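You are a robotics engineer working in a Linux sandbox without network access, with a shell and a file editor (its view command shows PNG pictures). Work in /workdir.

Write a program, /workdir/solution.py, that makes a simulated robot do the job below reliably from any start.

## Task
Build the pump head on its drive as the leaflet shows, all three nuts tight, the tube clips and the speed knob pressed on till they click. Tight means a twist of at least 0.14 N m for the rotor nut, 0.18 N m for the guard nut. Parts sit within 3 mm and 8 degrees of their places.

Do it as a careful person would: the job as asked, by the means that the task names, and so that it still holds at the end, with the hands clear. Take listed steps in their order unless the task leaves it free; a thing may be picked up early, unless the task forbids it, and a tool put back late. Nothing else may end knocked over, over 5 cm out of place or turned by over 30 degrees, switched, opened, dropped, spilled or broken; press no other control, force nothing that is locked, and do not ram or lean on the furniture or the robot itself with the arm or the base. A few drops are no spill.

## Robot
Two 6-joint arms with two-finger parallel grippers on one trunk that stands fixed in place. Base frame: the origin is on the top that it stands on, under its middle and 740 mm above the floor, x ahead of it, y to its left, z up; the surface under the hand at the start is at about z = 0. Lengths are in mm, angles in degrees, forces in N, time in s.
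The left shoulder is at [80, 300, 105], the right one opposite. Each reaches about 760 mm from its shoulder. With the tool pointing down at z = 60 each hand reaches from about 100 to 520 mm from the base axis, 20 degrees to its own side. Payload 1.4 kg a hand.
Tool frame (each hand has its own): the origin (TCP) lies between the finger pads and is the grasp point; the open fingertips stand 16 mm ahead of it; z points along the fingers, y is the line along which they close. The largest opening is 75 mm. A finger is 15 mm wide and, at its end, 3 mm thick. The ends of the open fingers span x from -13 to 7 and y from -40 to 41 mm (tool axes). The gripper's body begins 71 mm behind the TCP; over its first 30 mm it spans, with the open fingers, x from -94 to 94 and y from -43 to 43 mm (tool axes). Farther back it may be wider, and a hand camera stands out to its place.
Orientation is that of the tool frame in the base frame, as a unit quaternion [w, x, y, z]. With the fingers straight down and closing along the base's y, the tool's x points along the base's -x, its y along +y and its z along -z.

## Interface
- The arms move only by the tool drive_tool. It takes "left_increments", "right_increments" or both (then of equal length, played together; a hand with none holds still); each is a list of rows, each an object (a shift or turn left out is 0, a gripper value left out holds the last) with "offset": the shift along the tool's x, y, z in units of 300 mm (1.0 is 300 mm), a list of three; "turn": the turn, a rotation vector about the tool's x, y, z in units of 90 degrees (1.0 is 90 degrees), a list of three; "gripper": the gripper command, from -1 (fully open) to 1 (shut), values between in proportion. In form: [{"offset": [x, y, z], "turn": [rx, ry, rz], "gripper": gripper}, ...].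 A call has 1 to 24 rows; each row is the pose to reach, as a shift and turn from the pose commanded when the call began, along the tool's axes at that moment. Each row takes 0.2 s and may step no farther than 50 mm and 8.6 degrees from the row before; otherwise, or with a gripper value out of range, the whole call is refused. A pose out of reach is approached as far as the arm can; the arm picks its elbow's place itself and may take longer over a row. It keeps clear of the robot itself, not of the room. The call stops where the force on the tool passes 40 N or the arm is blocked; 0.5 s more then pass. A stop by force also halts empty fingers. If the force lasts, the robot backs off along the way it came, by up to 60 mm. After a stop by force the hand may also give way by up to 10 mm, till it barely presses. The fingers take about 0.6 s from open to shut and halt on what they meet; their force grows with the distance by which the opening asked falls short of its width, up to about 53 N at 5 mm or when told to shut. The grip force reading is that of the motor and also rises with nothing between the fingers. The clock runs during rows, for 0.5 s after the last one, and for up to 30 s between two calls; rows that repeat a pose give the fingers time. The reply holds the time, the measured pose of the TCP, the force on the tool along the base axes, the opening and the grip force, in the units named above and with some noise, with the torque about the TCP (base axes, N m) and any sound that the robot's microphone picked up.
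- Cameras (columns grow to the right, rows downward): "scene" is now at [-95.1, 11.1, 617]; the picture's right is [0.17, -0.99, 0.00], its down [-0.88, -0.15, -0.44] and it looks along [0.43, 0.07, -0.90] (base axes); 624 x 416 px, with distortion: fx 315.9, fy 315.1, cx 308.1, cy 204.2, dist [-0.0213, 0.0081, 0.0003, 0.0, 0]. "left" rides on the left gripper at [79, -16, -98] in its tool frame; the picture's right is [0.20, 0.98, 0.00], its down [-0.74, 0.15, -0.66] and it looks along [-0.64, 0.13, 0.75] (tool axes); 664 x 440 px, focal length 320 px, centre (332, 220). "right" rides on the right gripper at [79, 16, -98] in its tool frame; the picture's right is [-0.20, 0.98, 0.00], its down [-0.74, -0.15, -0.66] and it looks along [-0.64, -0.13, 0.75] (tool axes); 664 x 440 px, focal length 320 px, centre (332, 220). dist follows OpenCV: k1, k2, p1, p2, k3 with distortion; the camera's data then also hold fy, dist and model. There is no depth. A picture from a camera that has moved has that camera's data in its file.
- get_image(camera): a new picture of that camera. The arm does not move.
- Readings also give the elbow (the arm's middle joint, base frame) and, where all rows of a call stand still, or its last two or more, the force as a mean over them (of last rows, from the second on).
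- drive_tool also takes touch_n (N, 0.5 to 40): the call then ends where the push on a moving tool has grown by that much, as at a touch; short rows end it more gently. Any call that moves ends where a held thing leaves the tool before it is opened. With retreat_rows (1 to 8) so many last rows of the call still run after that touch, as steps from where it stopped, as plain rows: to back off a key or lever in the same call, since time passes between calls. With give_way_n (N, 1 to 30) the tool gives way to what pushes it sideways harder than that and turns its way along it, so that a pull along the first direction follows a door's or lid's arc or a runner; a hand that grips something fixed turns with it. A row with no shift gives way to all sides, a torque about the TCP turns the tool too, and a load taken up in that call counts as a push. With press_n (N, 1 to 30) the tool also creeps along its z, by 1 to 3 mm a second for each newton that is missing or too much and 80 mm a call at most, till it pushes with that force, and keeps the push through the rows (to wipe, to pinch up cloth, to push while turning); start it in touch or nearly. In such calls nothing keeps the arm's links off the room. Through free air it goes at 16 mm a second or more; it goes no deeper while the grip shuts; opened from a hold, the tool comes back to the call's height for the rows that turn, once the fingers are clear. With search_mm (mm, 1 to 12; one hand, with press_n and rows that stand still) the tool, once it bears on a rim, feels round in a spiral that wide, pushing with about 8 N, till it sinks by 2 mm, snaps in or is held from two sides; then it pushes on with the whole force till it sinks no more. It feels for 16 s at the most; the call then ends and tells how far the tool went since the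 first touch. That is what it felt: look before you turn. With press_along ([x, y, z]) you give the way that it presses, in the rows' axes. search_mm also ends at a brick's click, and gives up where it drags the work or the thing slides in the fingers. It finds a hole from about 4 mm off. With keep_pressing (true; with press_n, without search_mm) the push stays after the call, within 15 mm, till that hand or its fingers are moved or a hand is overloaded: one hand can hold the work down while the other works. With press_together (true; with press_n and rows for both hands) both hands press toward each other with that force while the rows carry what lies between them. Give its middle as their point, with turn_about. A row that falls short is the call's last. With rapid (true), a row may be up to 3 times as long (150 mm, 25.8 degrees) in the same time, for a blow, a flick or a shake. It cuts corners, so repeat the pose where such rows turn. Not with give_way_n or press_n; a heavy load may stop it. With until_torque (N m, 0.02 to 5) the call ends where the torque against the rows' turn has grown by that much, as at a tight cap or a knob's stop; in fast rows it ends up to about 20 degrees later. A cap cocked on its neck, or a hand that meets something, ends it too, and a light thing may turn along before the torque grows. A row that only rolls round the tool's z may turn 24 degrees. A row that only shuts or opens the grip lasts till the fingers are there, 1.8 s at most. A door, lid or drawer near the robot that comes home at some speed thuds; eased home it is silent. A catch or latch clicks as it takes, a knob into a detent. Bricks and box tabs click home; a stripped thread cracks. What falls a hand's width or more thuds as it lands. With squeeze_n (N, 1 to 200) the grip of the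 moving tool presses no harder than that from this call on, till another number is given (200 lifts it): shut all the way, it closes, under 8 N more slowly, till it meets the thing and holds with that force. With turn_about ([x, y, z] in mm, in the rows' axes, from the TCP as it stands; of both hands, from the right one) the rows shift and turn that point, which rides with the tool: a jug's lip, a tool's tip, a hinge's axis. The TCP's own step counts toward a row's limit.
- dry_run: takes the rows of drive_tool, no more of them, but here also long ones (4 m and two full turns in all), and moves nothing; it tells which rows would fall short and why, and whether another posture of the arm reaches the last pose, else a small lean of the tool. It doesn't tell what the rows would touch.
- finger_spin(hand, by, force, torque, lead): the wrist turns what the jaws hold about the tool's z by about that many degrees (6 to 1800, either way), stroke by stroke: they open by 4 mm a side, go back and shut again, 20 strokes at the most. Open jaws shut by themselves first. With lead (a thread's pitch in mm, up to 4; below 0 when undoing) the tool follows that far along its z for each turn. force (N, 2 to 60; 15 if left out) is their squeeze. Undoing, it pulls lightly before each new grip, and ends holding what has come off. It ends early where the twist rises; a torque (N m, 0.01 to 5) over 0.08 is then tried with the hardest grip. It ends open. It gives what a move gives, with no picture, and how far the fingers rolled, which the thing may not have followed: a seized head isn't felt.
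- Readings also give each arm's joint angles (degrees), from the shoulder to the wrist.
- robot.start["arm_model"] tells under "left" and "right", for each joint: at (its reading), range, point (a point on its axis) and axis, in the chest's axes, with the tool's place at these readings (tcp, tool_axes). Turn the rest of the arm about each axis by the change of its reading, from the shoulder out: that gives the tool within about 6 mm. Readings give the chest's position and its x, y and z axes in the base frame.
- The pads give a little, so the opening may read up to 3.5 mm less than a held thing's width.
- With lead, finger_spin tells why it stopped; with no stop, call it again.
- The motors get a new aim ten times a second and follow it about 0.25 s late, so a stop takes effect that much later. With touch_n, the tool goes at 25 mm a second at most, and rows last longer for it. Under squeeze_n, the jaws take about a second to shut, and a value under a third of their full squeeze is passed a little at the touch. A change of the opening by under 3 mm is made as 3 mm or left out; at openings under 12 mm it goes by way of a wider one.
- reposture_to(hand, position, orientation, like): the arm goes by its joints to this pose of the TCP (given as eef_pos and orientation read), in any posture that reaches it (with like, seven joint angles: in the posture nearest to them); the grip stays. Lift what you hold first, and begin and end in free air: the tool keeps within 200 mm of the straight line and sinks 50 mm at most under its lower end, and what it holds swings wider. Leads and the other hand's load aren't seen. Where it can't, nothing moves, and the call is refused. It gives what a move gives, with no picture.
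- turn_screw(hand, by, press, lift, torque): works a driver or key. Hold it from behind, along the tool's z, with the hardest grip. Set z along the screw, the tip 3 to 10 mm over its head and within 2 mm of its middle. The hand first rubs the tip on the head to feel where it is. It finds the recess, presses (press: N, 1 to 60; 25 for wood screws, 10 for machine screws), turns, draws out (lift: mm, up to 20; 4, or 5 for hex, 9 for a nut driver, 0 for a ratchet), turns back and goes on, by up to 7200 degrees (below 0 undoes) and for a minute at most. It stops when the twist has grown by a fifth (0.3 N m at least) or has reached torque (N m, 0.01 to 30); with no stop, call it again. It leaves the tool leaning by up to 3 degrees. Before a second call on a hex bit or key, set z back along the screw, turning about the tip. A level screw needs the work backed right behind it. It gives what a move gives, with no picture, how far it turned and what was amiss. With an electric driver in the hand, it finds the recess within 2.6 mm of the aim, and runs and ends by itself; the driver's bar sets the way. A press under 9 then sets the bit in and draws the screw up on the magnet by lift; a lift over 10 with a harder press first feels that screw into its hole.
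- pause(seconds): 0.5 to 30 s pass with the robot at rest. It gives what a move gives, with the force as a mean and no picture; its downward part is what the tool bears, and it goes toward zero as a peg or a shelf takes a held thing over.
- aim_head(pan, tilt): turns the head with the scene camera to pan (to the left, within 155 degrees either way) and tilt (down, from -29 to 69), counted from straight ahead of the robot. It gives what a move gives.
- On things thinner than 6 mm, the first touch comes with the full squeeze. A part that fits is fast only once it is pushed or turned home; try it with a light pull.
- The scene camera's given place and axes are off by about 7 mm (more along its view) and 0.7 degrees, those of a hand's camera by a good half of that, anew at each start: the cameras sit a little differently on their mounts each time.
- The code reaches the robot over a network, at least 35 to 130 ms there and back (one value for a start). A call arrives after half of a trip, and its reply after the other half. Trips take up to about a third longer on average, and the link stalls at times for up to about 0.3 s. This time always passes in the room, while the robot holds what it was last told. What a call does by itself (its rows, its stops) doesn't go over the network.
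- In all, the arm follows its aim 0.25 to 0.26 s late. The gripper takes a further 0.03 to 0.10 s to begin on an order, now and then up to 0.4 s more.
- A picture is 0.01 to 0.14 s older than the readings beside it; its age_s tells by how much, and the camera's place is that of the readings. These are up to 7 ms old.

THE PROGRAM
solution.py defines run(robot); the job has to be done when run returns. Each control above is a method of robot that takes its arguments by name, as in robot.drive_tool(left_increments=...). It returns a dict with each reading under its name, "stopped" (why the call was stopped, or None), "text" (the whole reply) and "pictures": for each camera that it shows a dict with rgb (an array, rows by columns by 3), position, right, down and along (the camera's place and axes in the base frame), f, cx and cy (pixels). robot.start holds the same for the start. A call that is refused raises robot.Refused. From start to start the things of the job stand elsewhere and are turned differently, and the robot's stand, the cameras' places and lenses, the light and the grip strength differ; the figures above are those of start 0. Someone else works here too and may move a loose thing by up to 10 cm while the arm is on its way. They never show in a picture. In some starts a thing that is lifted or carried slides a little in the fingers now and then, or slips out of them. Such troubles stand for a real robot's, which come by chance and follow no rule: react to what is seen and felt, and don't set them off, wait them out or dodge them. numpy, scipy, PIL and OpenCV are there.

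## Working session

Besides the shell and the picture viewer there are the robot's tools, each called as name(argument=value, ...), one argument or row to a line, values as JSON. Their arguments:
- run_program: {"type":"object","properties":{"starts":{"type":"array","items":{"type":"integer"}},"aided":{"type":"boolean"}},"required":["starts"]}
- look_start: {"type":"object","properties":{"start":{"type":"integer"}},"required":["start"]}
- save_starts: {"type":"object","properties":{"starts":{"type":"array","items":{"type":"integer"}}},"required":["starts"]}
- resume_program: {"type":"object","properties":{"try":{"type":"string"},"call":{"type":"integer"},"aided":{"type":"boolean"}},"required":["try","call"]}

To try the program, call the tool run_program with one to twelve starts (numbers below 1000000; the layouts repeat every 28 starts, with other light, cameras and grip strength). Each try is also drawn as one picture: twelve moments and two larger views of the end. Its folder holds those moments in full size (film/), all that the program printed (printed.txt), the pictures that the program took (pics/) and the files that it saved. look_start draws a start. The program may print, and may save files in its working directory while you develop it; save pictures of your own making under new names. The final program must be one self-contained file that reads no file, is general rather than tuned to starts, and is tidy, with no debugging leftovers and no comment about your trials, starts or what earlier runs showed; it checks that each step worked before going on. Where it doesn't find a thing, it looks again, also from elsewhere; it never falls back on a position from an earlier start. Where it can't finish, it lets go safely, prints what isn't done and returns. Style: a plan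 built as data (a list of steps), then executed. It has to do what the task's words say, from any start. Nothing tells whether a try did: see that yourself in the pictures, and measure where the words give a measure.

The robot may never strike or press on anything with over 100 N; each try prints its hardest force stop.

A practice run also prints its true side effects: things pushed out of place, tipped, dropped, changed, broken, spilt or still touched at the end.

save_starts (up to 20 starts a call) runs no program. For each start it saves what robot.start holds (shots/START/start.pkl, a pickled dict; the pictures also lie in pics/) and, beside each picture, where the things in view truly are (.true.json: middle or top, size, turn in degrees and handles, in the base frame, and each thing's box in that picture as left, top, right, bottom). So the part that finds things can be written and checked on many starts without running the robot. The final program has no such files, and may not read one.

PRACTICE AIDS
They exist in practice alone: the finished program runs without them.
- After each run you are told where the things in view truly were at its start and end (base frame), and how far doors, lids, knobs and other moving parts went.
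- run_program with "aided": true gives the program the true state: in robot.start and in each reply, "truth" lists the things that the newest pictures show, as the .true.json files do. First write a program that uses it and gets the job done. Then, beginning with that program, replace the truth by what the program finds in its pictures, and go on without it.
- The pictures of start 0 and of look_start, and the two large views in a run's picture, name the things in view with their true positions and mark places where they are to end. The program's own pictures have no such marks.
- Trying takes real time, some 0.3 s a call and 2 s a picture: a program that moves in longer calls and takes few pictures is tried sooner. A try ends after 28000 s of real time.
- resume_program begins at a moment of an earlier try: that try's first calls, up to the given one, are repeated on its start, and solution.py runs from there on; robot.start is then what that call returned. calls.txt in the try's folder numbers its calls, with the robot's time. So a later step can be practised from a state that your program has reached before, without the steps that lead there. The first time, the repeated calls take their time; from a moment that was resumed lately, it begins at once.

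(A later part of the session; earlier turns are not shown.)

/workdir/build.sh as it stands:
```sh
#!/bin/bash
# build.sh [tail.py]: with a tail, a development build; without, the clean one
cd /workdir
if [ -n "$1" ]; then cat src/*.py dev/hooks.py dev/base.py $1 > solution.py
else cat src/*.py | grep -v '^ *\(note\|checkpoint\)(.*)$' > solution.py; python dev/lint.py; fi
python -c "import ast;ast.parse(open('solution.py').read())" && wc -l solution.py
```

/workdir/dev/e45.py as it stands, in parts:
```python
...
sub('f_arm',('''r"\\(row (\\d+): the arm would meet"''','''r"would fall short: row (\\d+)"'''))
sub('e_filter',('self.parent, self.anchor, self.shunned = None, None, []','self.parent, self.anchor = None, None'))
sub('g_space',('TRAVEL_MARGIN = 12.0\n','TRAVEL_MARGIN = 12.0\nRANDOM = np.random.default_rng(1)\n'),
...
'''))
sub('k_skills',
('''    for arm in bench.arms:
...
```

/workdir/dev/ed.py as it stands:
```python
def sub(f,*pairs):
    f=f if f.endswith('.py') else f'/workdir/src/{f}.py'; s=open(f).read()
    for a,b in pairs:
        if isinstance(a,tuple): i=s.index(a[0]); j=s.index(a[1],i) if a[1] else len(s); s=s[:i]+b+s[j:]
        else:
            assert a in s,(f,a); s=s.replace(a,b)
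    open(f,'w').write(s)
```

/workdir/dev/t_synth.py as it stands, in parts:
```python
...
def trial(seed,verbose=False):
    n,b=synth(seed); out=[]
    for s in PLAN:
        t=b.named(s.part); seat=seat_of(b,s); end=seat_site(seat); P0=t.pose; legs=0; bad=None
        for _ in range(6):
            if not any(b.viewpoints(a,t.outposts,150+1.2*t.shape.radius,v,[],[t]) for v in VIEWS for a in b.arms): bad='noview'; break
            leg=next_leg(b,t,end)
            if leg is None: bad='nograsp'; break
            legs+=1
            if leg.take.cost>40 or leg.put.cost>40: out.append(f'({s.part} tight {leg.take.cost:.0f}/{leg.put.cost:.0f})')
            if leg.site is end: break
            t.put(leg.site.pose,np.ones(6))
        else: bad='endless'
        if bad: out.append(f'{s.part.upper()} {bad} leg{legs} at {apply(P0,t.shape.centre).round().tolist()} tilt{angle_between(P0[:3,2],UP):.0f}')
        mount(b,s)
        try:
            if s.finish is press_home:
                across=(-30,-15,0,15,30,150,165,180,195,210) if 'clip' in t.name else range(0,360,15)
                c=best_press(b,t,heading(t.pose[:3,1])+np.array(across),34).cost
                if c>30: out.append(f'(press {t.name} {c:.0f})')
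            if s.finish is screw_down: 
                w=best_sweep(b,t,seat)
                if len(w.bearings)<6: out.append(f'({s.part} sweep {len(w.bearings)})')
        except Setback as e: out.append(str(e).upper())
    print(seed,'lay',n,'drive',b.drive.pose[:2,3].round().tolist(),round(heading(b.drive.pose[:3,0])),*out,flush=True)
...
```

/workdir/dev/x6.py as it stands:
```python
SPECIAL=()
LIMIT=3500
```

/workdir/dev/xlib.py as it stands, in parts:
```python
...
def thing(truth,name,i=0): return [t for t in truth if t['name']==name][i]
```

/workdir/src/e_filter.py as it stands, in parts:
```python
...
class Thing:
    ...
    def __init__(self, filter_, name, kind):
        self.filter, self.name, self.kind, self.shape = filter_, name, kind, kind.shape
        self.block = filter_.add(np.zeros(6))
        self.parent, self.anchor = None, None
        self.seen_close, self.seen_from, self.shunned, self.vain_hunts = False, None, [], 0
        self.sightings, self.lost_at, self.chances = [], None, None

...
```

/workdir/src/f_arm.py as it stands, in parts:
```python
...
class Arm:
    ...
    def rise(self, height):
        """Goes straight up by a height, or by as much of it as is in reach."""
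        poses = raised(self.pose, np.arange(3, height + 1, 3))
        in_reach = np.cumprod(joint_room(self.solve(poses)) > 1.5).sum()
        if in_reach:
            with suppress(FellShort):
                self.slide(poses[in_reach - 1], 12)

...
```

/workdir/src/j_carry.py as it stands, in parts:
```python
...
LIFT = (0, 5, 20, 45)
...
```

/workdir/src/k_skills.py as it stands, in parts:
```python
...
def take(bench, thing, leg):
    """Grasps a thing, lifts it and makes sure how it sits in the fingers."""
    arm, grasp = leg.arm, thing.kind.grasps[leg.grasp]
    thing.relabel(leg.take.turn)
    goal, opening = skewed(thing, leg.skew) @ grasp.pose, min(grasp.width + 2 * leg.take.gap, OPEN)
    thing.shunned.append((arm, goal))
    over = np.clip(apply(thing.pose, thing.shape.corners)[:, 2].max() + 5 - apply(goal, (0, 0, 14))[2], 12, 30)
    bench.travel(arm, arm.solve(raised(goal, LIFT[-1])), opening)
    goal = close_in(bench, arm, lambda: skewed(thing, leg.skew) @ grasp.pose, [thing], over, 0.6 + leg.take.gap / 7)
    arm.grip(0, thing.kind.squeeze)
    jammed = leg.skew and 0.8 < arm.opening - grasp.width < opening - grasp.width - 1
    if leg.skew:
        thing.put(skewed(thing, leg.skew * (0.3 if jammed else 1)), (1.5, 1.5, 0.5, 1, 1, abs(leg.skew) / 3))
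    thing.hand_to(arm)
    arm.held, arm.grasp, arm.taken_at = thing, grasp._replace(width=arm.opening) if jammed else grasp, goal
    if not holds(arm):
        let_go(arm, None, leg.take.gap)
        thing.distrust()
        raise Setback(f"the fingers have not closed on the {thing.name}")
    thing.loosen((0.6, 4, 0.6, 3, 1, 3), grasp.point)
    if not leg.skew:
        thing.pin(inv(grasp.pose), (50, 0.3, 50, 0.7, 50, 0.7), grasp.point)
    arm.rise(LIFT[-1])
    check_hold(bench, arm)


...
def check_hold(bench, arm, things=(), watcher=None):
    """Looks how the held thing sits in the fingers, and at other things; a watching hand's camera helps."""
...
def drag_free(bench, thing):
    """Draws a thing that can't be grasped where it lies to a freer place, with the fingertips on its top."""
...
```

```bash
cd /workdir/dev && cat > e46.py <<'E'
from ed import sub
sub('e_filter',('''        self.sightings, self.lost_at, self.chances = [], None, None''','''        self.sightings, self.lost_at, self.chances, self.vain_grasps = [], None, None, 0'''))
sub('k_skills',
('''    thing.shunned.append((arm, goal))
''','''    thing.shunned.append((arm, goal))
    thing.vain_grasps += 1
'''),
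('''    arm.rise(LIFT[-1])
    check_hold(bench, arm)
''','''    thing.vain_grasps = 0
    arm.rise(LIFT[-1])
    check_hold(bench, arm)
'''),
('''        if leg is None:
            drag_free(bench, thing)
''','''        if leg is None or thing.small and thing.vain_grasps > 3:
            thing.vain_grasps = 0
            drag_free(bench, thing)
'''))
E
python e46.py; cd ..; ./build.sh; ./build.sh dev/x6.py; cat src/c_models.py | sed -n 95,243p
```

```text
undefined []
unused defs []
unused globals []
unused attrs set()
long [] words []
2777 solution.py
2899 solution.py
    for side, middle in ((1, 0), (-1, 180)):
        x = side * POST_SPAN
        shape.rod(x, 0, 8.9, 0, top).block(side * 54, 0, 10, 10, 0, top).circle(x, 0, top, 3.6)
        shape.circle(x, 0, top, 8.9, 1, (middle - 145, middle + 145)).circle(x, 0, 0.2, 8.9, 0.6)
    return shape


def guard_shape():
    shape, top = Shape(2.0), GUARD_HEIGHT
    for side in (1, -1):
        shape.block(side * 47.6, 0, 60.8, 56, 0, top).block(0, side * 22.6, 40, 10.8, 0, top)
        shape.circle(side * POST_SPAN, 0, top, 3.4, 0.6)
    for i, j in QUARTERS:
        shape.line((i * 78, j * 28, 0), (i * 78, j * 28, top), 0.5)
    return shape.rectangle(0, 0, top, 156, 56).rectangle(0, 0, 0, 156, 56, 0.7).circle(0, 0, top, 17.1)


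def leaflet_shape():
    face = np.array([(0, -210, 12), (0, 210, 12), (138, 210, 273), (138, -210, 273)], float)
    shape = Shape(6.0).solid(np.concatenate([face, face * (1, 1, 0)]))
    for i in range(4):
        shape.line(face[i - 1], face[i])
    return shape


def board_shape():
    shape = Shape(3.0).box(0, 0, 136, 184, 0, BOARD_TOP)
    for x, y in itertools.product((-46, 0, 46), (-69, -23, 23, 69)):
        shape.column(x, y, 2.5, BOARD_TOP, BOARD_TOP + 7)
    return shape


def rack_shape():
    shape = Shape(3.0).box(0, 0, 46, 196, 0, 30).block(0, 0, 19, 171, 30, 80)
    for y in range(-76, 77, 38):
        shape.circle(0, y, 79, 7.5, 0.5).circle(0, y, 30, 8.5, 0.5)
    return shape


Grasp = namedtuple("Grasp", "pose width point tilt cost")
Rest = namedtuple("Rest", "turn period tipping cost")
Kind = namedtuple("Kind", "shape turns grasps rests squeeze colour")
ROUND = rot_z(np.arange(0, 360, 15))


def grasps(grips, tilts, depths, behind=0.0):
    """Tool poses for grips (point, bearing, width, cost), with the point at each depth along the fingers."""
    return [Grasp(shift(*point) @ pointing(bearing, tilt) @ shift(behind, 0, -depth), width, point, tilt, cost + depth_cost)
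            for point, bearing, width, cost in grips for depth, depth_cost in depths for tilt in tilts]


def flat_grasps(width):
    """Tool poses across a thin slab, with the fingertips' lowest corner just over its foot."""
    return [grasp for tilt in range(-30, 51, 5) for over, cost in ((1.6, 0), (3.0, 1.5))
            for grasp in grasps([((0, 0, over + 6.5 * abs(np.sin(np.radians(tilt)))), 0, width, cost)], [tilt], [(14.5, 0)])]


def resting(shape, turn):
    """The pose of a turned shape that stands on z = 0 with its centre over the origin."""
    centre = apply(turn, shape.centre)
    return shift(-centre[0], -centre[1], -apply(turn, shape.corners)[:, 2].min()) @ turn


def part_kinds():
    steep, around = range(-30, 61, 5), range(-180, 180, 5)
    quarters, halves = rot_z([0, 90, 180, 270]), rot_z([0, 180])
    small = ((6, 0), (9, 1.5), (12, 4), (15, 8), (18.5, 20))
    upright, overturned, on_side = Rest(np.eye(4), 0, 30, 0), Rest(rot_y(180), 0, 30, 0), Rest(rot_y(90), 360, 20, 4)
    across_wall = [(turn, 45.3, 12.8, abs(turn) / 12) for turn in (0, -20, 20, -40, 40)] + [(turn, 55.7, 34.8, 0) for turn in (-90, 90)]
    wall = [(circle_points(0, 0, TRACK_HEIGHT, radius, 90 + turn), turn + back, width, cost)
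            for turn, radius, width, cost in across_wall for back in (0, 180)]
    on_pin = [((PIN_SPAN, PIN_SPAN, 28), bearing, 5, 15) for bearing in range(0, 360, 30)]
    clip_grips = [((0, 0, 20), 90, 20, 0), ((0, 0, 20), 0, 16, 1)]
    end_on = [grasp._replace(pose=shift(0, 0, 15) @ rot_x(90) @ grasp.pose, point=(0, 0, 15))
              for grasp in grasps([((0, 0, 0), back, 30, 5) for back in (0, 180)], around, small[1:4])]
    nut = (ROUND, grasps([((0, 0, 10), 0, 26.6, 0)], around, small),
           [upright._replace(tipping=20), overturned, on_side._replace(tipping=10), Rest(rot_y(43), 360, 0, None),
            Rest(rot_y(65), 360, 0, None)], 20)
    return {
        "rotor": Kind(rotor_shape(), quarters, flat_grasps(50) + grasps(on_pin, steep[::2], small[:1]),
                      [Rest(np.eye(4), 90, 0, 0)], 35, "metal"),
        "plate": Kind(plate_shape(), quarters, flat_grasps(50),
                      [Rest(np.eye(4), 90, 0, 0)], 30, "black"),
        "track": Kind(track_shape(), rot_z([0]), grasps(wall, range(0, 41, 10), ((-2, 0),), 5.6),
                      [Rest(np.eye(4), 360, 0, 0)], 45, "teal"),
        "guard": Kind(guard_shape(), halves, grasps([((x, 0, 4), 0, 56, abs(x) / 4) for x in (0, -15, 15)], steep,
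                                                    ((7, 0), (10, 1), (13, 3))), [Rest(np.eye(4), 180, 0, 0)], 40, "orange"),
        "roller": Kind(roller_shape(), np.concatenate([ROUND, ROUND @ shift(0, 0, 18) @ rot_y(180)]),
                       grasps([((0, 0, 10), 0, 22, 0)], around, small), [upright, on_side._replace(period=180)], 20, "white"),
        "brass nut": Kind(nut_shape(), *nut, "brass"),
        "black nut": Kind(nut_shape(), *nut, "black"),
        "knob": Kind(knob_shape(), ROUND, grasps([((0, 0, 11), 0, 26, 0)], around, small),
                     [upright, overturned, on_side], 25, "black"),
        **{f"{colour} clip": Kind(clip_shape(), halves, grasps(clip_grips, around, small[:4]) + end_on,
                                  [Rest(rot_x(90), 360, 20, 0), Rest(rot_y(90), 360, 20, 2), Rest(rot_x(180), 180, 0, None),
                                   Rest(np.eye(4), 180, 0, 8)], 25, colour) for colour in ("blue", "red")},
    }


KINDS = part_kinds()
KINDS.update({name: Kind(shape, None, [], [Rest(np.eye(4), period, 0, 0)], 0, colour) for name, shape, period, colour in (
    ("drive", drive_shape(), 360, "cream"), ("leaflet", leaflet_shape(), 360, "paper"),
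    ("board", board_shape(), 180, "slate"), ("rack", rack_shape(), 180, "steel"))})

GUARD_STAND = Shape().block(0, 0, 90, 12, -GUARD_REST, 0).block(-45, 0, 14, 62, -GUARD_REST, 0).block(45, 0, 14, 62, -GUARD_REST, 0)
FINGER_EDGES = (((-42.0, 1.55, -27.5), (-6.1, -0.4, 12.45)), ((-6.1, -0.4, 12.45), (6.4, -0.54, 12.9)),
                ((6.5, 2.5, 14.2), (6.3, 7.2, -10.9)), ((6.4, 7.9, -14.0), (6.4, 20.8, -44.4)))
FINGER_PIECES = (((-6.5, -0.5, 13), (6.5, -0.5, 13), (-6.5, 2.5, 14), (6.5, 2.5, 14),
                  (-29, 1, -13), (6.5, 1, -13), (-29, 7.5, -13), (6.5, 7.5, -13)),
                 ((-29, 1, -13), (6.5, 1, -13), (-29, 7.5, -13), (6.5, 7.5, -13),
                  (-66, 3, -54), (6.5, 3, -54), (-66, 25, -54), (6.5, 25, -54)))


@lru_cache(maxsize=64)
def gripper_shape(opening):
    """What the hand's own camera sees of it, in the tool's frame."""
    shape = Shape().block(-44, 0, 104, 150, -90, -52)
    for side in (1, -1):
        for piece in FINGER_PIECES:
            shape.solid((np.array(piece) + (0, opening / 2, 0)) * (1, side, 1))
        for edge in FINGER_EDGES:
            shape.line(*(np.array(edge) + (0, opening / 2, 0)) * (1, side, 1))
    return shape


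def finger_balls():
    """Balls (x, y, z, radius) that fill the finger on the +y side when the hand is shut."""
    balls = []
    for z in (13.5, 10.5, 7, 3, -1.5, -6.5, -12, -19, -27, -36, -46):
        inner, outer = np.interp(z, (-54, 13), (3, -0.5)), np.interp(z, (-54, -13, 14), (25, 7.5, 2.5))
        radius = (outer - inner) / 2
        far = np.interp(z - radius / 2, (-55, -33, 14), (-96, -49, -6.5))
        count = int((6.5 - far) / (2 * radius + 1)) + 1
        balls += [(x, inner + radius, z, radius) for x in np.linspace(far + radius, 6.8 - radius, count)]
    return np.array(balls)


FINGER_BALLS = finger_balls()
PALM_BALLS = np.array([(x, y, -70, 19) for x in (-80, -56, -32, -8) for y in (-30, 0, 30)]
                      + [(-44, 0, z, 36) for z in (-105, -135, -165)] + [(-85, 0, -100, 20)])
CAMERA_BALLS = np.array([(87, -18, -108, 19), (60, -15, -119, 8), (40, -12, -120, 8), (20, -9, -121, 8)])
LINK_BALLS = {1: np.array([(0, 0, z, 48) for z in (20, 70, 120, 170, 220, 264)]),
              2: np.array([(x, 0, 60, 40) for x in (40, 90, 140, 190, 245)]),
              3: np.array([(0, 0, -35, 40), (60, 0, -72, 38)])}


def hand_balls(hand, opening):
    fingers = FINGER_BALLS + (0, opening / 2, 0, 0)
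    return np.concatenate([fingers, fingers * (1, -1, 1, 1), PALM_BALLS, CAMERA_BALLS * (1, SIDE[hand], 1, 1)])
```

run_program(
  starts=[371,385,381,392,394,397,399,403,405,409,411,413],
  aided=true,
)

```text
start 371: the program ran to its end; ended at 1565 s after 1020 calls; force stops 0; side effects: none; picture: runs/026_start371/film.png
truly, at the start (base frame, mm): pump drive middle [358.0, -18.0, 57.0], turned -56.0 degrees; pump rotor middle [79.0, -89.0, 17.0], turned -71.0 degrees; rotor plate middle [115.0, 58.0, 4.0], turned -14.0 degrees; tube track middle [198.0, 208.0, 19.0], turned -117.0 degrees; rotor guard middle [265.0, -133.0, 14.0], turned -46.0 degrees; roller middle [319.0, -257.0, 9.0], turned 154.0 degrees; roller middle [640.0, -138.0, 9.0], turned 50.0 degrees; roller middle [353.0, -303.0, 9.0], turned -19.0 degrees; roller middle [421.0, -206.0, 9.0], turned 155.0 degrees; rotor nut middle [484.0, -138.0, 8.0], turned -128.0 degrees; guard nut middle [376.0, -240.0, 8.0], turned -21.0 degrees; guard nut middle [508.0, -358.0, 8.0], turned 147.0 degrees; blue tube clip middle [683.0, -214.0, 8.0], turned -34.0 degrees; red tube clip middle [431.0, -265.0, 8.0], turned -126.0 degrees; speed knob middle [454.0, -327.0, 10.0], turned 121.0 degrees; peg board middle [537.0, -205.0, 11.0], turned -45.0 degrees
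truly, at the end (base frame, mm): pump drive middle [358.0, -18.0, 57.0], turned -56.0 degrees; pump rotor middle [352.0, 11.0, 72.0], turned 34.0 degrees; rotor plate middle [352.0, 11.0, 86.0], turned 34.0 degrees; tube track middle [358.0, 15.0, 74.0], turned -56.0 degrees; rotor guard middle [352.0, 11.0, 96.0], turned -56.0 degrees; roller middle [347.0, -14.0, 72.0], turned 172.0 degrees; roller middle [327.0, 15.0, 72.0], turned -60.0 degrees; rotor nut middle [351.0, 11.0, 99.0], turned -18.0 degrees; guard nut middle [316.0, 64.0, 108.0], turned -82.0 degrees; guard nut middle [387.0, -42.0, 108.0], turned 62.0 degrees; blue tube clip middle [285.0, -2.0, 72.0], turned 123.0 degrees; red tube clip middle [314.0, -45.0, 72.0], turned 124.0 degrees; speed knob middle [372.0, -110.0, 65.0], turned 2.0 degrees; guard rest middle [265.0, -133.0, 5.0], turned -46.0 degrees; selector valve middle [-134.0, 559.0, 57.0], turned -45.0 degrees
rotor: done
roller 1: done
roller 2: done
roller 3: done
roller 4: done
plate: done
rotor nut: done
track: done
blue clip: done
red clip: done
guard: done
guard nut 1: done
guard nut 2: done
knob: done
The pump head is built.

start 385: the program ran to its end; ended at 1735 s after 1112 calls; force stops 0; side effects: none; picture: runs/026_start385/film.png
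truly, at the start (base frame, mm): pump drive middle [384.0, 140.0, 57.0], turned 74.0 degrees; pump rotor middle [168.0, 321.0, 17.0], turned 98.0 degrees; tube track middle [483.0, 398.0, 19.0], turned -25.0 degrees; rotor guard middle [236.0, 125.0, 14.0], turned -90.0 degrees; roller middle [362.0, -175.0, 23.0], turned 64.0 degrees; roller middle [288.0, -306.0, 9.0], turned -56.0 degrees; roller middle [465.0, -262.0, 10.0], turned -3.0 degrees; roller middle [335.0, -96.0, 9.0], turned -164.0 degrees; rotor nut middle [245.0, -24.0, 8.0], turned 126.0 degrees; guard nut middle [206.0, -126.0, 8.0], turned -38.0 degrees; guard nut middle [411.0, -276.0, 8.0], turned 18.0 degrees; blue tube clip middle [612.0, -179.0, 8.0], turned -54.0 degrees; red tube clip middle [247.0, -209.0, 8.0], turned -38.0 degrees; speed knob middle [519.0, -245.0, 10.0], turned 134.0 degrees; collection tube middle [385.0, -365.0, 42.0], turned -90.0 degrees; collection tube middle [423.0, -365.0, 42.0], turned -90.0 degrees
truly, at the end (base frame, mm): pump drive middle [384.0, 140.0, 57.0], turned 74.0 degrees; rotor plate middle [367.0, 116.0, 86.0], turned -107.0 degrees; tube track middle [358.0, 119.0, 74.0], turned 74.0 degrees; rotor guard middle [366.0, 116.0, 96.0], turned -106.0 degrees; roller middle [355.0, 138.0, 72.0], turned -149.0 degrees; rotor nut middle [367.0, 116.0, 99.0], turned 107.0 degrees; guard nut middle [349.0, 55.0, 108.0], turned -103.0 degrees; guard nut middle [384.0, 178.0, 108.0], turned 17.0 degrees; blue tube clip middle [419.0, 74.0, 72.0], turned -106.0 degrees; red tube clip middle [433.0, 124.0, 72.0], turned -106.0 degrees; speed knob middle [445.0, 210.0, 65.0], turned -17.0 degrees; collection tube middle [309.0, -365.0, 42.0], turned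 -90.0 degrees; collection tube middle [347.0, -365.0, 42.0], turned -90.0 degrees; manifold lid middle [243.0, -590.0, 15.0], turned -90.0 degrees; collection tube middle [385.0, -365.0, 42.0], turned -90.0 degrees; tube holder middle [385.0, -365.0, 17.0], turned -90.0 degrees
rotor: done
roller 1: done
roller 2: done
roller 3: done
roller 4: done
plate: done
rotor nut: done
track: done
blue clip: the blue clip has slipped out of the fingers
blue clip: done
red clip: there is no room for the arm where it is to go
red clip: done
guard: done
guard nut 1: done
guard nut 2: done
knob: done
The pump head is built.

start 381: the program ran to its end; ended at 1835 s after 1145 calls; force stops 0; side effects: none; picture: runs/026_start381/film.png
truly, at the start (base frame, mm): pump drive middle [396.0, 110.0, 57.0], turned -80.0 degrees; pump rotor middle [317.0, 504.0, 17.0], turned -22.0 degrees; rotor plate middle [228.0, 359.0, 4.0], turned 103.0 degrees; tube track middle [527.0, 416.0, 19.0], turned -24.0 degrees; rotor guard middle [210.0, 52.0, 14.0], turned -92.0 degrees; roller middle [288.0, 85.0, 9.0], turned -7.0 degrees; roller middle [214.0, 48.0, 13.0], turned 113.0 degrees; roller middle [276.0, -87.0, 9.0], turned -153.0 degrees; roller middle [473.0, -268.0, 10.0], turned -1.0 degrees; rotor nut middle [347.0, -280.0, 8.0], turned -13.0 degrees; guard nut middle [405.0, -261.0, 8.0], turned 114.0 degrees; guard nut middle [212.0, -224.0, 8.0], turned -40.0 degrees; blue tube clip middle [579.0, -177.0, 8.0], turned 13.0 degrees; red tube clip middle [158.0, -157.0, 8.0], turned -107.0 degrees; speed knob middle [232.0, -161.0, 10.0], turned 104.0 degrees; collection tube middle [385.0, -365.0, 42.0], turned -90.0 degrees
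truly, at the end (base frame, mm): pump drive middle [396.0, 110.0, 57.0], turned -80.0 degrees; pump rotor middle [401.0, 138.0, 72.0], turned 8.0 degrees; rotor plate middle [401.0, 138.0, 86.0], turned 8.0 degrees; tube track middle [410.0, 140.0, 74.0], turned -80.0 degrees; rotor guard middle [401.0, 138.0, 96.0], turned -80.0 degrees; roller middle [381.0, 153.0, 72.0], turned 74.0 degrees; roller middle [386.0, 118.0, 72.0], turned 152.0 degrees; rotor nut middle [401.0, 139.0, 99.0], turned 45.0 degrees; guard nut middle [412.0, 76.0, 108.0], turned -171.0 degrees; guard nut middle [391.0, 202.0, 108.0], turned -69.0 degrees; blue tube clip middle [336.0, 154.0, 72.0], turned 99.0 degrees; red tube clip middle [345.0, 103.0, 72.0], turned 100.0 degrees; speed knob middle [371.0, 20.0, 65.0], turned 53.0 degrees; collection tube middle [309.0, -365.0, 42.0], turned -90.0 degrees; manifold lid middle [243.0, -590.0, 15.0], turned -90.0 degrees; collection tube middle [347.0, -365.0, 42.0], turned -90.0 degrees
rotor: done
roller 1: done
roller 2: done
roller 3: done
roller 4: the fingers came down on something near the roller 4
roller 4: done
plate: done
rotor nut: done
track: done
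blue clip: done
red clip: done
guard: done
guard nut 1: done
guard nut 2: done
knob: done
The pump head is built.

start 392: the program ran to its end; ended at 1650 s after 1112 calls; force stops 0; side effects: none; picture: runs/026_start392/film.png
truly, at the start (base frame, mm): pump drive middle [370.0, 55.0, 57.0], turned 92.0 degrees; pump rotor middle [252.0, 237.0, 17.0], turned 157.0 degrees; rotor plate middle [132.0, 216.0, 4.0], turned -118.0 degrees; tube track middle [414.0, 383.0, 19.0], turned 104.0 degrees; rotor guard middle [244.0, 78.0, 14.0], turned -89.0 degrees; roller middle [476.0, -36.0, 9.0], turned -14.0 degrees; roller middle [187.0, 105.0, 9.0], turned -10.0 degrees; roller middle [522.0, -191.0, 9.0], turned 89.0 degrees; roller middle [426.0, -160.0, 23.0], turned -41.0 degrees; rotor nut middle [343.0, -215.0, 22.0], turned 165.0 degrees; guard nut middle [206.0, -164.0, 8.0], turned 5.0 degrees; guard nut middle [420.0, -295.0, 8.0], turned -171.0 degrees; blue tube clip middle [216.0, -213.0, 8.0], turned 39.0 degrees; red tube clip middle [224.0, -76.0, 8.0], turned -7.0 degrees; speed knob middle [200.0, 6.0, 10.0], turned 170.0 degrees; collection tube middle [385.0, -365.0, 42.0], turned -90.0 degrees
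truly, at the end (base frame, mm): pump drive middle [370.0, 55.0, 57.0], turned 92.0 degrees; rotor plate middle [361.0, 27.0, 86.0], turned -178.0 degrees; tube track middle [352.0, 27.0, 74.0], turned 91.0 degrees; rotor guard middle [361.0, 27.0, 96.0], turned -89.0 degrees; roller middle [344.0, 9.0, 72.0], turned 33.0 degrees; rotor nut middle [361.0, 27.0, 99.0], turned 127.0 degrees; guard nut middle [363.0, -37.0, 108.0], turned -26.0 degrees; guard nut middle [359.0, 91.0, 108.0], turned 176.0 degrees; blue tube clip middle [423.0, 3.0, 72.0], turned -88.0 degrees; red tube clip middle [422.0, 55.0, 72.0], turned 92.0 degrees; speed knob middle [408.0, 141.0, 65.0], turned -116.0 degrees; collection tube middle [309.0, -365.0, 42.0], turned -90.0 degrees; collection tube middle [347.0, -365.0, 42.0], turned -90.0 degrees; manifold lid middle [243.0, -590.0, 15.0], turned -90.0 degrees; collection tube middle [385.0, -365.0, 42.0], turned -90.0 degrees; tube holder middle [385.0, -365.0, 17.0], turned -90.0 degrees
rotor: done
roller 1: done
roller 2: done
roller 3: done
roller 4: done
plate: done
rotor nut: done
track: done
blue clip: done
red clip: done
guard: done
guard nut 1: done
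guard nut 2: done
knob: done
The pump head is built.

start 394: the program ran to its end; ended at 1636 s after 1066 calls; force stops 0; side effects: none; picture: runs/026_start394/film.png
truly, at the start (base frame, mm): pump drive middle [347.0, 50.0, 57.0], turned -90.0 degrees; pump rotor middle [413.0, 227.0, 17.0], turned 19.0 degrees; rotor plate middle [240.0, 225.0, 4.0], turned 23.0 degrees; tube track middle [329.0, 441.0, 19.0], turned -113.0 degrees; rotor guard middle [202.0, 80.0, 14.0], turned -97.0 degrees; roller middle [463.0, 26.0, 9.0], turned 15.0 degrees; roller middle [499.0, -166.0, 9.0], turned -75.0 degrees; roller middle [272.0, -237.0, 9.0], turned 167.0 degrees; roller middle [545.0, -210.0, 9.0], turned 18.0 degrees; rotor nut middle [414.0, -269.0, 8.0], turned 113.0 degrees; guard nut middle [274.0, -286.0, 8.0], turned 106.0 degrees; guard nut middle [220.0, -213.0, 8.0], turned -120.0 degrees; blue tube clip middle [163.0, -35.0, 8.0], turned 105.0 degrees; red tube clip middle [341.0, -306.0, 8.0], turned 33.0 degrees; speed knob middle [199.0, -83.0, 10.0], turned 131.0 degrees; collection tube middle [385.0, -365.0, 42.0], turned -90.0 degrees
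truly, at the end (base frame, mm): pump drive middle [347.0, 50.0, 57.0], turned -90.0 degrees; pump rotor middle [358.0, 77.0, 72.0], turned 90.0 degrees; rotor plate middle [358.0, 77.0, 86.0], turned 0.0 degrees; tube track middle [366.0, 77.0, 74.0], turned -90.0 degrees; rotor guard middle [357.0, 77.0, 96.0], turned -90.0 degrees; roller middle [340.0, 95.0, 72.0], turned 12.0 degrees; roller middle [340.0, 60.0, 72.0], turned -149.0 degrees; rotor nut middle [357.0, 78.0, 99.0], turned -97.0 degrees; guard nut middle [357.0, 142.0, 108.0], turned 69.0 degrees; guard nut middle [357.0, 14.0, 108.0], turned -101.0 degrees; blue tube clip middle [295.0, 104.0, 72.0], turned 90.0 degrees; red tube clip middle [295.0, 52.0, 72.0], turned 91.0 degrees; speed knob middle [307.0, -34.0, 65.0], turned 132.0 degrees; collection tube middle [309.0, -365.0, 42.0], turned -90.0 degrees; collection tube middle [347.0, -365.0, 42.0], turned -90.0 degrees; manifold lid middle [243.0, -590.0, 15.0], turned -90.0 degrees
rotor: done
roller 1: done
roller 2: done
roller 3: done
roller 4: done
plate: done
rotor nut: done
track: done
blue clip: done
red clip: done
guard: done
guard nut 1: done
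guard nut 2: done
knob: done
The pump head is built.

start 397: the program ran to its end; ended at 2003 s after 1328 calls; force stops 0; side effects: none; picture: runs/026_start397/film.png
truly, at the start (base frame, mm): pump drive middle [365.0, -27.0, 57.0], turned -90.0 degrees; pump rotor middle [247.0, 140.0, 17.0], turned 162.0 degrees; rotor plate middle [291.0, 278.0, 4.0], turned 116.0 degrees; tube track middle [480.0, 313.0, 19.0], turned 118.0 degrees; rotor guard middle [228.0, -53.0, 14.0], turned -88.0 degrees; roller middle [262.0, 78.0, 9.0], turned 164.0 degrees; roller middle [459.0, -174.0, 9.0], turned 55.0 degrees; roller middle [446.0, -394.0, 9.0], turned -60.0 degrees; roller middle [472.0, 55.0, 9.0], turned 94.0 degrees; rotor nut middle [489.0, -267.0, 11.0], turned 63.0 degrees; guard nut middle [398.0, -367.0, 13.0], turned -180.0 degrees; guard nut middle [265.0, -312.0, 8.0], turned 175.0 degrees; blue tube clip middle [136.0, -98.0, 8.0], turned 112.0 degrees; red tube clip middle [361.0, -172.0, 8.0], turned -104.0 degrees; speed knob middle [263.0, -217.0, 10.0], turned 72.0 degrees; peg board middle [385.0, -275.0, 11.0], turned -90.0 degrees
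truly, at the end (base frame, mm): pump drive middle [365.0, -28.0, 57.0], turned -90.0 degrees; pump rotor middle [375.0, 0.0, 72.0], turned -179.0 degrees; rotor plate middle [375.0, 0.0, 86.0], turned 92.0 degrees; tube track middle [383.0, 0.0, 74.0], turned -90.0 degrees; rotor guard middle [375.0, 0.0, 96.0], turned -90.0 degrees; roller middle [358.0, -18.0, 72.0], turned -138.0 degrees; roller middle [357.0, 17.0, 72.0], turned 176.0 degrees; rotor nut middle [375.0, 0.0, 99.0], turned 53.0 degrees; guard nut middle [375.0, -64.0, 108.0], turned 125.0 degrees; guard nut middle [375.0, 64.0, 108.0], turned 89.0 degrees; blue tube clip middle [313.0, 26.0, 72.0], turned 90.0 degrees; red tube clip middle [313.0, -26.0, 72.0], turned 90.0 degrees; speed knob middle [325.0, -112.0, 65.0], turned 56.0 degrees; collection tube middle [309.0, -465.0, 42.0], turned -90.0 degrees; collection tube middle [347.0, -465.0, 42.0], turned -90.0 degrees; collection tube middle [385.0, -465.0, 42.0], turned -90.0 degrees
rotor: done
roller 1: done
roller 2: there is no place to put the roller 2 down
roller 2: done
roller 3: done
roller 4: done
plate: done
rotor nut: done
track: done
blue clip: done
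red clip: done
guard: done
guard nut 1: the drive has moved
guard nut 1: the guard nut 1 has slipped out of the fingers
guard nut 1: the robot does not let the arm go that way
guard nut 1: the arm fell short of a pose
guard nut 1: the robot does not let the arm go that way
guard nut 1: the robot does not let the arm go that way
guard nut 1: the robot does not let the arm go that way
guard nut 1: done
guard nut 2: done
knob: done
The pump head is built.

start 399: the program ran to its end; ended at 1566 s after 1025 calls; force stops 0; side effects: none; picture: runs/026_start399/film.png
truly, at the start (base frame, mm): pump drive middle [358.0, -18.0, 57.0], turned -56.0 degrees; pump rotor middle [79.0, -89.0, 17.0], turned -71.0 degrees; rotor plate middle [115.0, 58.0, 4.0], turned -14.0 degrees; tube track middle [198.0, 208.0, 19.0], turned -117.0 degrees; rotor guard middle [265.0, -133.0, 14.0], turned -46.0 degrees; roller middle [319.0, -257.0, 9.0], turned 154.0 degrees; roller middle [640.0, -138.0, 9.0], turned 50.0 degrees; roller middle [353.0, -303.0, 9.0], turned -19.0 degrees; roller middle [421.0, -206.0, 9.0], turned 155.0 degrees; rotor nut middle [484.0, -138.0, 8.0], turned -128.0 degrees; guard nut middle [376.0, -240.0, 8.0], turned -21.0 degrees; guard nut middle [508.0, -358.0, 8.0], turned 147.0 degrees; blue tube clip middle [683.0, -214.0, 8.0], turned -34.0 degrees; red tube clip middle [431.0, -265.0, 8.0], turned -126.0 degrees; speed knob middle [454.0, -327.0, 10.0], turned 121.0 degrees; peg board middle [537.0, -205.0, 11.0], turned -45.0 degrees
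truly, at the end (base frame, mm): pump drive middle [358.0, -18.0, 57.0], turned -56.0 degrees; pump rotor middle [351.0, 10.0, 72.0], turned -58.0 degrees; rotor plate middle [351.0, 10.0, 86.0], turned 32.0 degrees; tube track middle [359.0, 15.0, 74.0], turned -56.0 degrees; rotor guard middle [351.0, 10.0, 96.0], turned -56.0 degrees; roller middle [346.0, -14.0, 72.0], turned -173.0 degrees; roller middle [376.0, 5.0, 72.0], turned -109.0 degrees; roller middle [327.0, 16.0, 72.0], turned -172.0 degrees; rotor nut middle [351.0, 11.0, 99.0], turned -2.0 degrees; guard nut middle [316.0, 64.0, 108.0], turned 6.0 degrees; guard nut middle [387.0, -42.0, 108.0], turned 93.0 degrees; blue tube clip middle [285.0, -2.0, 72.0], turned 124.0 degrees; red tube clip middle [314.0, -45.0, 72.0], turned 123.0 degrees; speed knob middle [372.0, -110.0, 65.0], turned -37.0 degrees; guard rest middle [265.0, -133.0, 5.0], turned -46.0 degrees; selector valve middle [-134.0, 559.0, 57.0], turned -45.0 degrees
rotor: done
roller 1: done
roller 2: done
roller 3: done
roller 4: done
plate: done
rotor nut: done
track: done
blue clip: done
red clip: done
guard: done
guard nut 1: done
guard nut 2: done
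knob: done
The pump head is built.

start 403: the program ran to its end; ended at 1796 s after 1126 calls; force stops 0; side effects: none; picture: runs/026_start403/film.png
truly, at the start (base frame, mm): pump drive middle [408.0, 74.0, 57.0], turned -86.0 degrees; pump rotor middle [212.0, 221.0, 17.0], turned -18.0 degrees; rotor plate middle [392.0, 264.0, 4.0], turned 168.0 degrees; tube track middle [370.0, 410.0, 19.0], turned 104.0 degrees; rotor guard middle [263.0, 79.0, 14.0], turned -90.0 degrees; roller middle [448.0, -185.0, 23.0], turned -43.0 degrees; roller middle [242.0, -285.0, 9.0], turned -101.0 degrees; roller middle [553.0, -177.0, 9.0], turned -13.0 degrees; roller middle [353.0, -234.0, 23.0], turned -97.0 degrees; rotor nut middle [288.0, -63.0, 8.0], turned -109.0 degrees; guard nut middle [466.0, -232.0, 13.0], turned 110.0 degrees; guard nut middle [337.0, -169.0, 22.0], turned -10.0 degrees; blue tube clip middle [174.0, -110.0, 8.0], turned 147.0 degrees; red tube clip middle [437.0, -78.0, 8.0], turned -80.0 degrees; speed knob middle [319.0, -288.0, 10.0], turned 96.0 degrees; collection tube middle [385.0, -365.0, 42.0], turned -90.0 degrees
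truly, at the end (base frame, mm): pump drive middle [408.0, 75.0, 57.0], turned -86.0 degrees; pump rotor middle [416.0, 103.0, 72.0], turned 93.0 degrees; rotor plate middle [416.0, 103.0, 86.0], turned -177.0 degrees; tube track middle [424.0, 103.0, 74.0], turned -86.0 degrees; rotor guard middle [416.0, 102.0, 96.0], turned -86.0 degrees; roller middle [435.0, 86.0, 72.0], turned -39.0 degrees; roller middle [400.0, 84.0, 72.0], turned -38.0 degrees; roller middle [397.0, 119.0, 72.0], turned -75.0 degrees; rotor nut middle [416.0, 103.0, 99.0], turned 147.0 degrees; guard nut middle [421.0, 39.0, 108.0], turned 57.0 degrees; guard nut middle [411.0, 167.0, 108.0], turned -61.0 degrees; blue tube clip middle [352.0, 124.0, 72.0], turned 93.0 degrees; red tube clip middle [356.0, 72.0, 72.0], turned 94.0 degrees; speed knob middle [375.0, -13.0, 65.0], turned 147.0 degrees; collection tube middle [309.0, -365.0, 42.0], turned -90.0 degrees; collection tube middle [347.0, -365.0, 42.0], turned -90.0 degrees
rotor: done
roller 1: done
roller 2: done
roller 3: done
roller 4: done
plate: done
rotor nut: done
track: done
blue clip: done
red clip: the red clip has slipped out of the fingers
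red clip: done
guard: done
guard nut 1: done
guard nut 2: done
knob: done
The pump head is built.

start 405: the program ran to its end; ended at 2036 s after 1274 calls; force stops 0; side effects: none; picture: runs/026_start405/film.png
truly, at the start (base frame, mm): pump drive middle [355.0, -50.0, 57.0], turned 93.0 degrees; pump rotor middle [369.0, 168.0, 17.0], turned -99.0 degrees; rotor plate middle [182.0, 132.0, 4.0], turned -108.0 degrees; tube track middle [515.0, 300.0, 19.0], turned 46.0 degrees; rotor guard middle [232.0, -20.0, 14.0], turned -90.0 degrees; roller middle [190.0, -75.0, 9.0], turned -110.0 degrees; roller middle [181.0, 61.0, 9.0], turned -140.0 degrees; roller middle [400.0, -194.0, 9.0], turned 14.0 degrees; roller middle [197.0, -257.0, 9.0], turned 102.0 degrees; rotor nut middle [184.0, -20.0, 8.0], turned -76.0 degrees; guard nut middle [418.0, -353.0, 12.0], turned 124.0 degrees; guard nut middle [254.0, -228.0, 8.0], turned -96.0 degrees; blue tube clip middle [293.0, -396.0, 8.0], turned 158.0 degrees; red tube clip middle [556.0, -334.0, 8.0], turned -177.0 degrees; speed knob middle [279.0, -316.0, 13.0], turned 114.0 degrees; peg board middle [385.0, -275.0, 11.0], turned -90.0 degrees
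truly, at the end (base frame, mm): pump drive middle [355.0, -50.0, 57.0], turned 93.0 degrees; rotor plate middle [347.0, -78.0, 86.0], turned -177.0 degrees; tube track middle [337.0, -78.0, 74.0], turned 93.0 degrees; rotor guard middle [346.0, -78.0, 96.0], turned -87.0 degrees; roller middle [330.0, -96.0, 72.0], turned 177.0 degrees; rotor nut middle [346.0, -78.0, 99.0], turned -94.0 degrees; guard nut middle [343.0, -14.0, 108.0], turned 127.0 degrees; guard nut middle [350.0, -142.0, 108.0], turned -104.0 degrees; blue tube clip middle [410.0, -100.0, 72.0], turned -87.0 degrees; red tube clip middle [407.0, -49.0, 72.0], turned 93.0 degrees; speed knob middle [391.0, 37.0, 65.0], turned -94.0 degrees; collection tube middle [309.0, -465.0, 42.0], turned -90.0 degrees; collection tube middle [347.0, -465.0, 42.0], turned -90.0 degrees; collection tube middle [385.0, -465.0, 42.0], turned -90.0 degrees; tube holder middle [385.0, -465.0, 17.0], turned -90.0 degrees; collection tube middle [423.0, -465.0, 42.0], turned -90.0 degrees
rotor: done
roller 1: done
roller 2: done
roller 3: done
roller 4: done
plate: done
rotor nut: the rotor nut has slipped out of the fingers
rotor nut: the rotor nut has slipped out of the fingers
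rotor nut: done
track: done
blue clip: done
red clip: done
guard: done
guard nut 1: done
guard nut 2: the guard nut 2 is nowhere to be seen
guard nut 2: done
knob: done
The pump head is built.

start 409: the program ran to its end; ended at 3500 s after 2061 calls; force stops 1, the hardest at 40 N; side effects: none; picture: runs/026_start409/film.png
truly, at the start (base frame, mm): pump drive middle [396.0, 110.0, 57.0], turned -80.0 degrees; pump rotor middle [317.0, 504.0, 17.0], turned -22.0 degrees; rotor plate middle [228.0, 359.0, 4.0], turned 103.0 degrees; tube track middle [527.0, 416.0, 19.0], turned -24.0 degrees; rotor guard middle [210.0, 52.0, 14.0], turned -92.0 degrees; roller middle [288.0, 85.0, 9.0], turned -7.0 degrees; roller middle [214.0, 48.0, 13.0], turned 113.0 degrees; roller middle [276.0, -87.0, 9.0], turned -153.0 degrees; roller middle [473.0, -268.0, 10.0], turned -1.0 degrees; rotor nut middle [347.0, -280.0, 8.0], turned -13.0 degrees; guard nut middle [405.0, -261.0, 8.0], turned 114.0 degrees; guard nut middle [212.0, -224.0, 8.0], turned -40.0 degrees; blue tube clip middle [579.0, -177.0, 8.0], turned 13.0 degrees; red tube clip middle [158.0, -157.0, 8.0], turned -107.0 degrees; speed knob middle [232.0, -161.0, 10.0], turned 104.0 degrees; collection tube middle [385.0, -365.0, 42.0], turned -90.0 degrees
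truly, at the end (base frame, mm): pump drive middle [388.0, 114.0, 57.0], turned -86.0 degrees; pump rotor middle [396.0, 142.0, 72.0], turned 4.0 degrees; rotor plate middle [396.0, 141.0, 86.0], turned 4.0 degrees; tube track middle [405.0, 142.0, 74.0], turned -86.0 degrees; rotor guard middle [396.0, 141.0, 96.0], turned -86.0 degrees; roller middle [377.0, 158.0, 72.0], turned 69.0 degrees; roller middle [380.0, 123.0, 72.0], turned 137.0 degrees; rotor nut middle [396.0, 142.0, 99.0], turned 50.0 degrees; guard nut middle [405.0, -261.0, 8.0], turned 114.0 degrees; guard nut middle [392.0, 206.0, 108.0], turned -98.0 degrees; blue tube clip middle [333.0, 164.0, 72.0], turned 93.0 degrees; red tube clip middle [336.0, 112.0, 72.0], turned 92.0 degrees; speed knob middle [232.0, -161.0, 10.0], turned 104.0 degrees; peg board middle [385.0, -175.0, 11.0], turned -90.0 degrees; collection tube middle [423.0, -365.0, 42.0], turned -90.0 degrees; collection tube middle [385.0, -365.0, 42.0], turned -90.0 degrees
rotor: done
roller 1: done
roller 2: done
roller 3: done
roller 4: the roller 4 was not found
roller 4: the roller 4 is nowhere to be seen
roller 4: the roller 4 was not found
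roller 4: the fingers came down on something near the roller 4
roller 4: the roller 4 was not found
roller 4: a pose is out of the arm's reach
roller 4: the fingers have not closed on the roller 4
roller 4: the roller 4 is nowhere to be seen
roller 4: done
plate: done
rotor nut: done
track: done
blue clip: done
red clip: done
guard: done
guard nut 1: done

  File "solution.py", line 2808, in call
    if DEV.t>LIMIT: raise KeyboardInterrupt('dev time limit')
                    ^^^^^^^^^^^^^^^^^^^^^^^^^^^^^^^^^^^^^^^^^
KeyboardInterrupt: dev time limit

start 411: the program ran to its end; ended at 1579 s after 1014 calls; force stops 0; side effects: none; picture: runs/026_start411/film.png
truly, at the start (base frame, mm): pump drive middle [365.0, 73.0, 57.0], turned -90.0 degrees; pump rotor middle [325.0, 241.0, 17.0], turned -119.0 degrees; rotor plate middle [171.0, 228.0, 4.0], turned -63.0 degrees; tube track middle [348.0, 385.0, 19.0], turned -125.0 degrees; rotor guard middle [241.0, 73.0, 14.0], turned -91.0 degrees; roller middle [300.0, -303.0, 9.0], turned 139.0 degrees; roller middle [149.0, 68.0, 9.0], turned -23.0 degrees; roller middle [471.0, 32.0, 9.0], turned -164.0 degrees; roller middle [367.0, -116.0, 23.0], turned -2.0 degrees; rotor nut middle [208.0, -161.0, 8.0], turned -109.0 degrees; guard nut middle [514.0, -230.0, 8.0], turned -47.0 degrees; guard nut middle [252.0, -40.0, 8.0], turned -55.0 degrees; blue tube clip middle [181.0, -41.0, 8.0], turned -8.0 degrees; red tube clip middle [358.0, -288.0, 8.0], turned 3.0 degrees; speed knob middle [295.0, -85.0, 13.0], turned 179.0 degrees; collection tube middle [385.0, -365.0, 42.0], turned -90.0 degrees
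truly, at the end (base frame, mm): pump drive middle [365.0, 72.0, 57.0], turned -90.0 degrees; pump rotor middle [375.0, 100.0, 72.0], turned -90.0 degrees; rotor plate middle [374.0, 100.0, 86.0], turned -90.0 degrees; tube track middle [383.0, 99.0, 74.0], turned -90.0 degrees; rotor guard middle [375.0, 100.0, 96.0], turned -90.0 degrees; roller middle [357.0, 82.0, 72.0], turned -113.0 degrees; roller middle [357.0, 117.0, 72.0], turned 4.0 degrees; rotor nut middle [375.0, 100.0, 99.0], turned -30.0 degrees; guard nut middle [375.0, 164.0, 108.0], turned -62.0 degrees; guard nut middle [375.0, 36.0, 108.0], turned -161.0 degrees; blue tube clip middle [313.0, 126.0, 72.0], turned 89.0 degrees; red tube clip middle [313.0, 74.0, 72.0], turned 88.0 degrees; speed knob middle [325.0, -12.0, 65.0], turned 36.0 degrees; collection tube middle [309.0, -365.0, 42.0], turned -90.0 degrees; collection tube middle [347.0, -365.0, 42.0], turned -90.0 degrees; manifold lid middle [243.0, -590.0, 15.0], turned -90.0 degrees
rotor: done
roller 1: done
roller 2: done
roller 3: done
roller 4: done
plate: done
rotor nut: done
track: done
blue clip: done
red clip: done
guard: done
guard nut 1: done
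guard nut 2: done
knob: done
The pump head is built.

start 413: the program ran to its end; ended at 2005 s after 1301 calls; force stops 0; side effects: none; picture: runs/026_start413/film.png
truly, at the start (base frame, mm): pump drive middle [384.0, 140.0, 57.0], turned 74.0 degrees; pump rotor middle [168.0, 321.0, 17.0], turned 98.0 degrees; tube track middle [483.0, 398.0, 19.0], turned -25.0 degrees; rotor guard middle [236.0, 125.0, 14.0], turned -90.0 degrees; roller middle [362.0, -175.0, 23.0], turned 64.0 degrees; roller middle [288.0, -306.0, 9.0], turned -56.0 degrees; roller middle [465.0, -262.0, 10.0], turned -3.0 degrees; roller middle [335.0, -96.0, 9.0], turned -164.0 degrees; rotor nut middle [245.0, -24.0, 8.0], turned 126.0 degrees; guard nut middle [206.0, -126.0, 8.0], turned -38.0 degrees; guard nut middle [411.0, -276.0, 8.0], turned 18.0 degrees; blue tube clip middle [612.0, -179.0, 8.0], turned -54.0 degrees; red tube clip middle [247.0, -209.0, 8.0], turned -38.0 degrees; speed knob middle [519.0, -245.0, 10.0], turned 134.0 degrees; collection tube middle [385.0, -365.0, 42.0], turned -90.0 degrees; collection tube middle [423.0, -365.0, 42.0], turned -90.0 degrees
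truly, at the end (base frame, mm): pump drive middle [384.0, 140.0, 57.0], turned 74.0 degrees; rotor plate middle [367.0, 116.0, 86.0], turned -107.0 degrees; tube track middle [358.0, 118.0, 74.0], turned 74.0 degrees; rotor guard middle [367.0, 117.0, 96.0], turned -106.0 degrees; roller middle [355.0, 138.0, 72.0], turned -148.0 degrees; rotor nut middle [367.0, 116.0, 99.0], turned 155.0 degrees; guard nut middle [384.0, 178.0, 108.0], turned -84.0 degrees; guard nut middle [349.0, 55.0, 108.0], turned -98.0 degrees; blue tube clip middle [419.0, 74.0, 72.0], turned 74.0 degrees; red tube clip middle [433.0, 124.0, 72.0], turned 74.0 degrees; speed knob middle [446.0, 210.0, 65.0], turned -2.0 degrees; collection tube middle [309.0, -365.0, 42.0], turned -90.0 degrees; collection tube middle [347.0, -365.0, 42.0], turned -90.0 degrees; manifold lid middle [243.0, -590.0, 15.0], turned -90.0 degrees; collection tube middle [385.0, -365.0, 42.0], turned -90.0 degrees; tube holder middle [385.0, -365.0, 17.0], turned -90.0 degrees
rotor: done
roller 1: done
roller 2: done
roller 3: done
roller 4: done
plate: done
rotor nut: done
track: done
blue clip: the blue clip has slipped
blue clip: the blue clip has slipped
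blue clip: done
red clip: done
guard: done
guard nut 1: done
guard nut 2: done
knob: done
The pump head is built.
```

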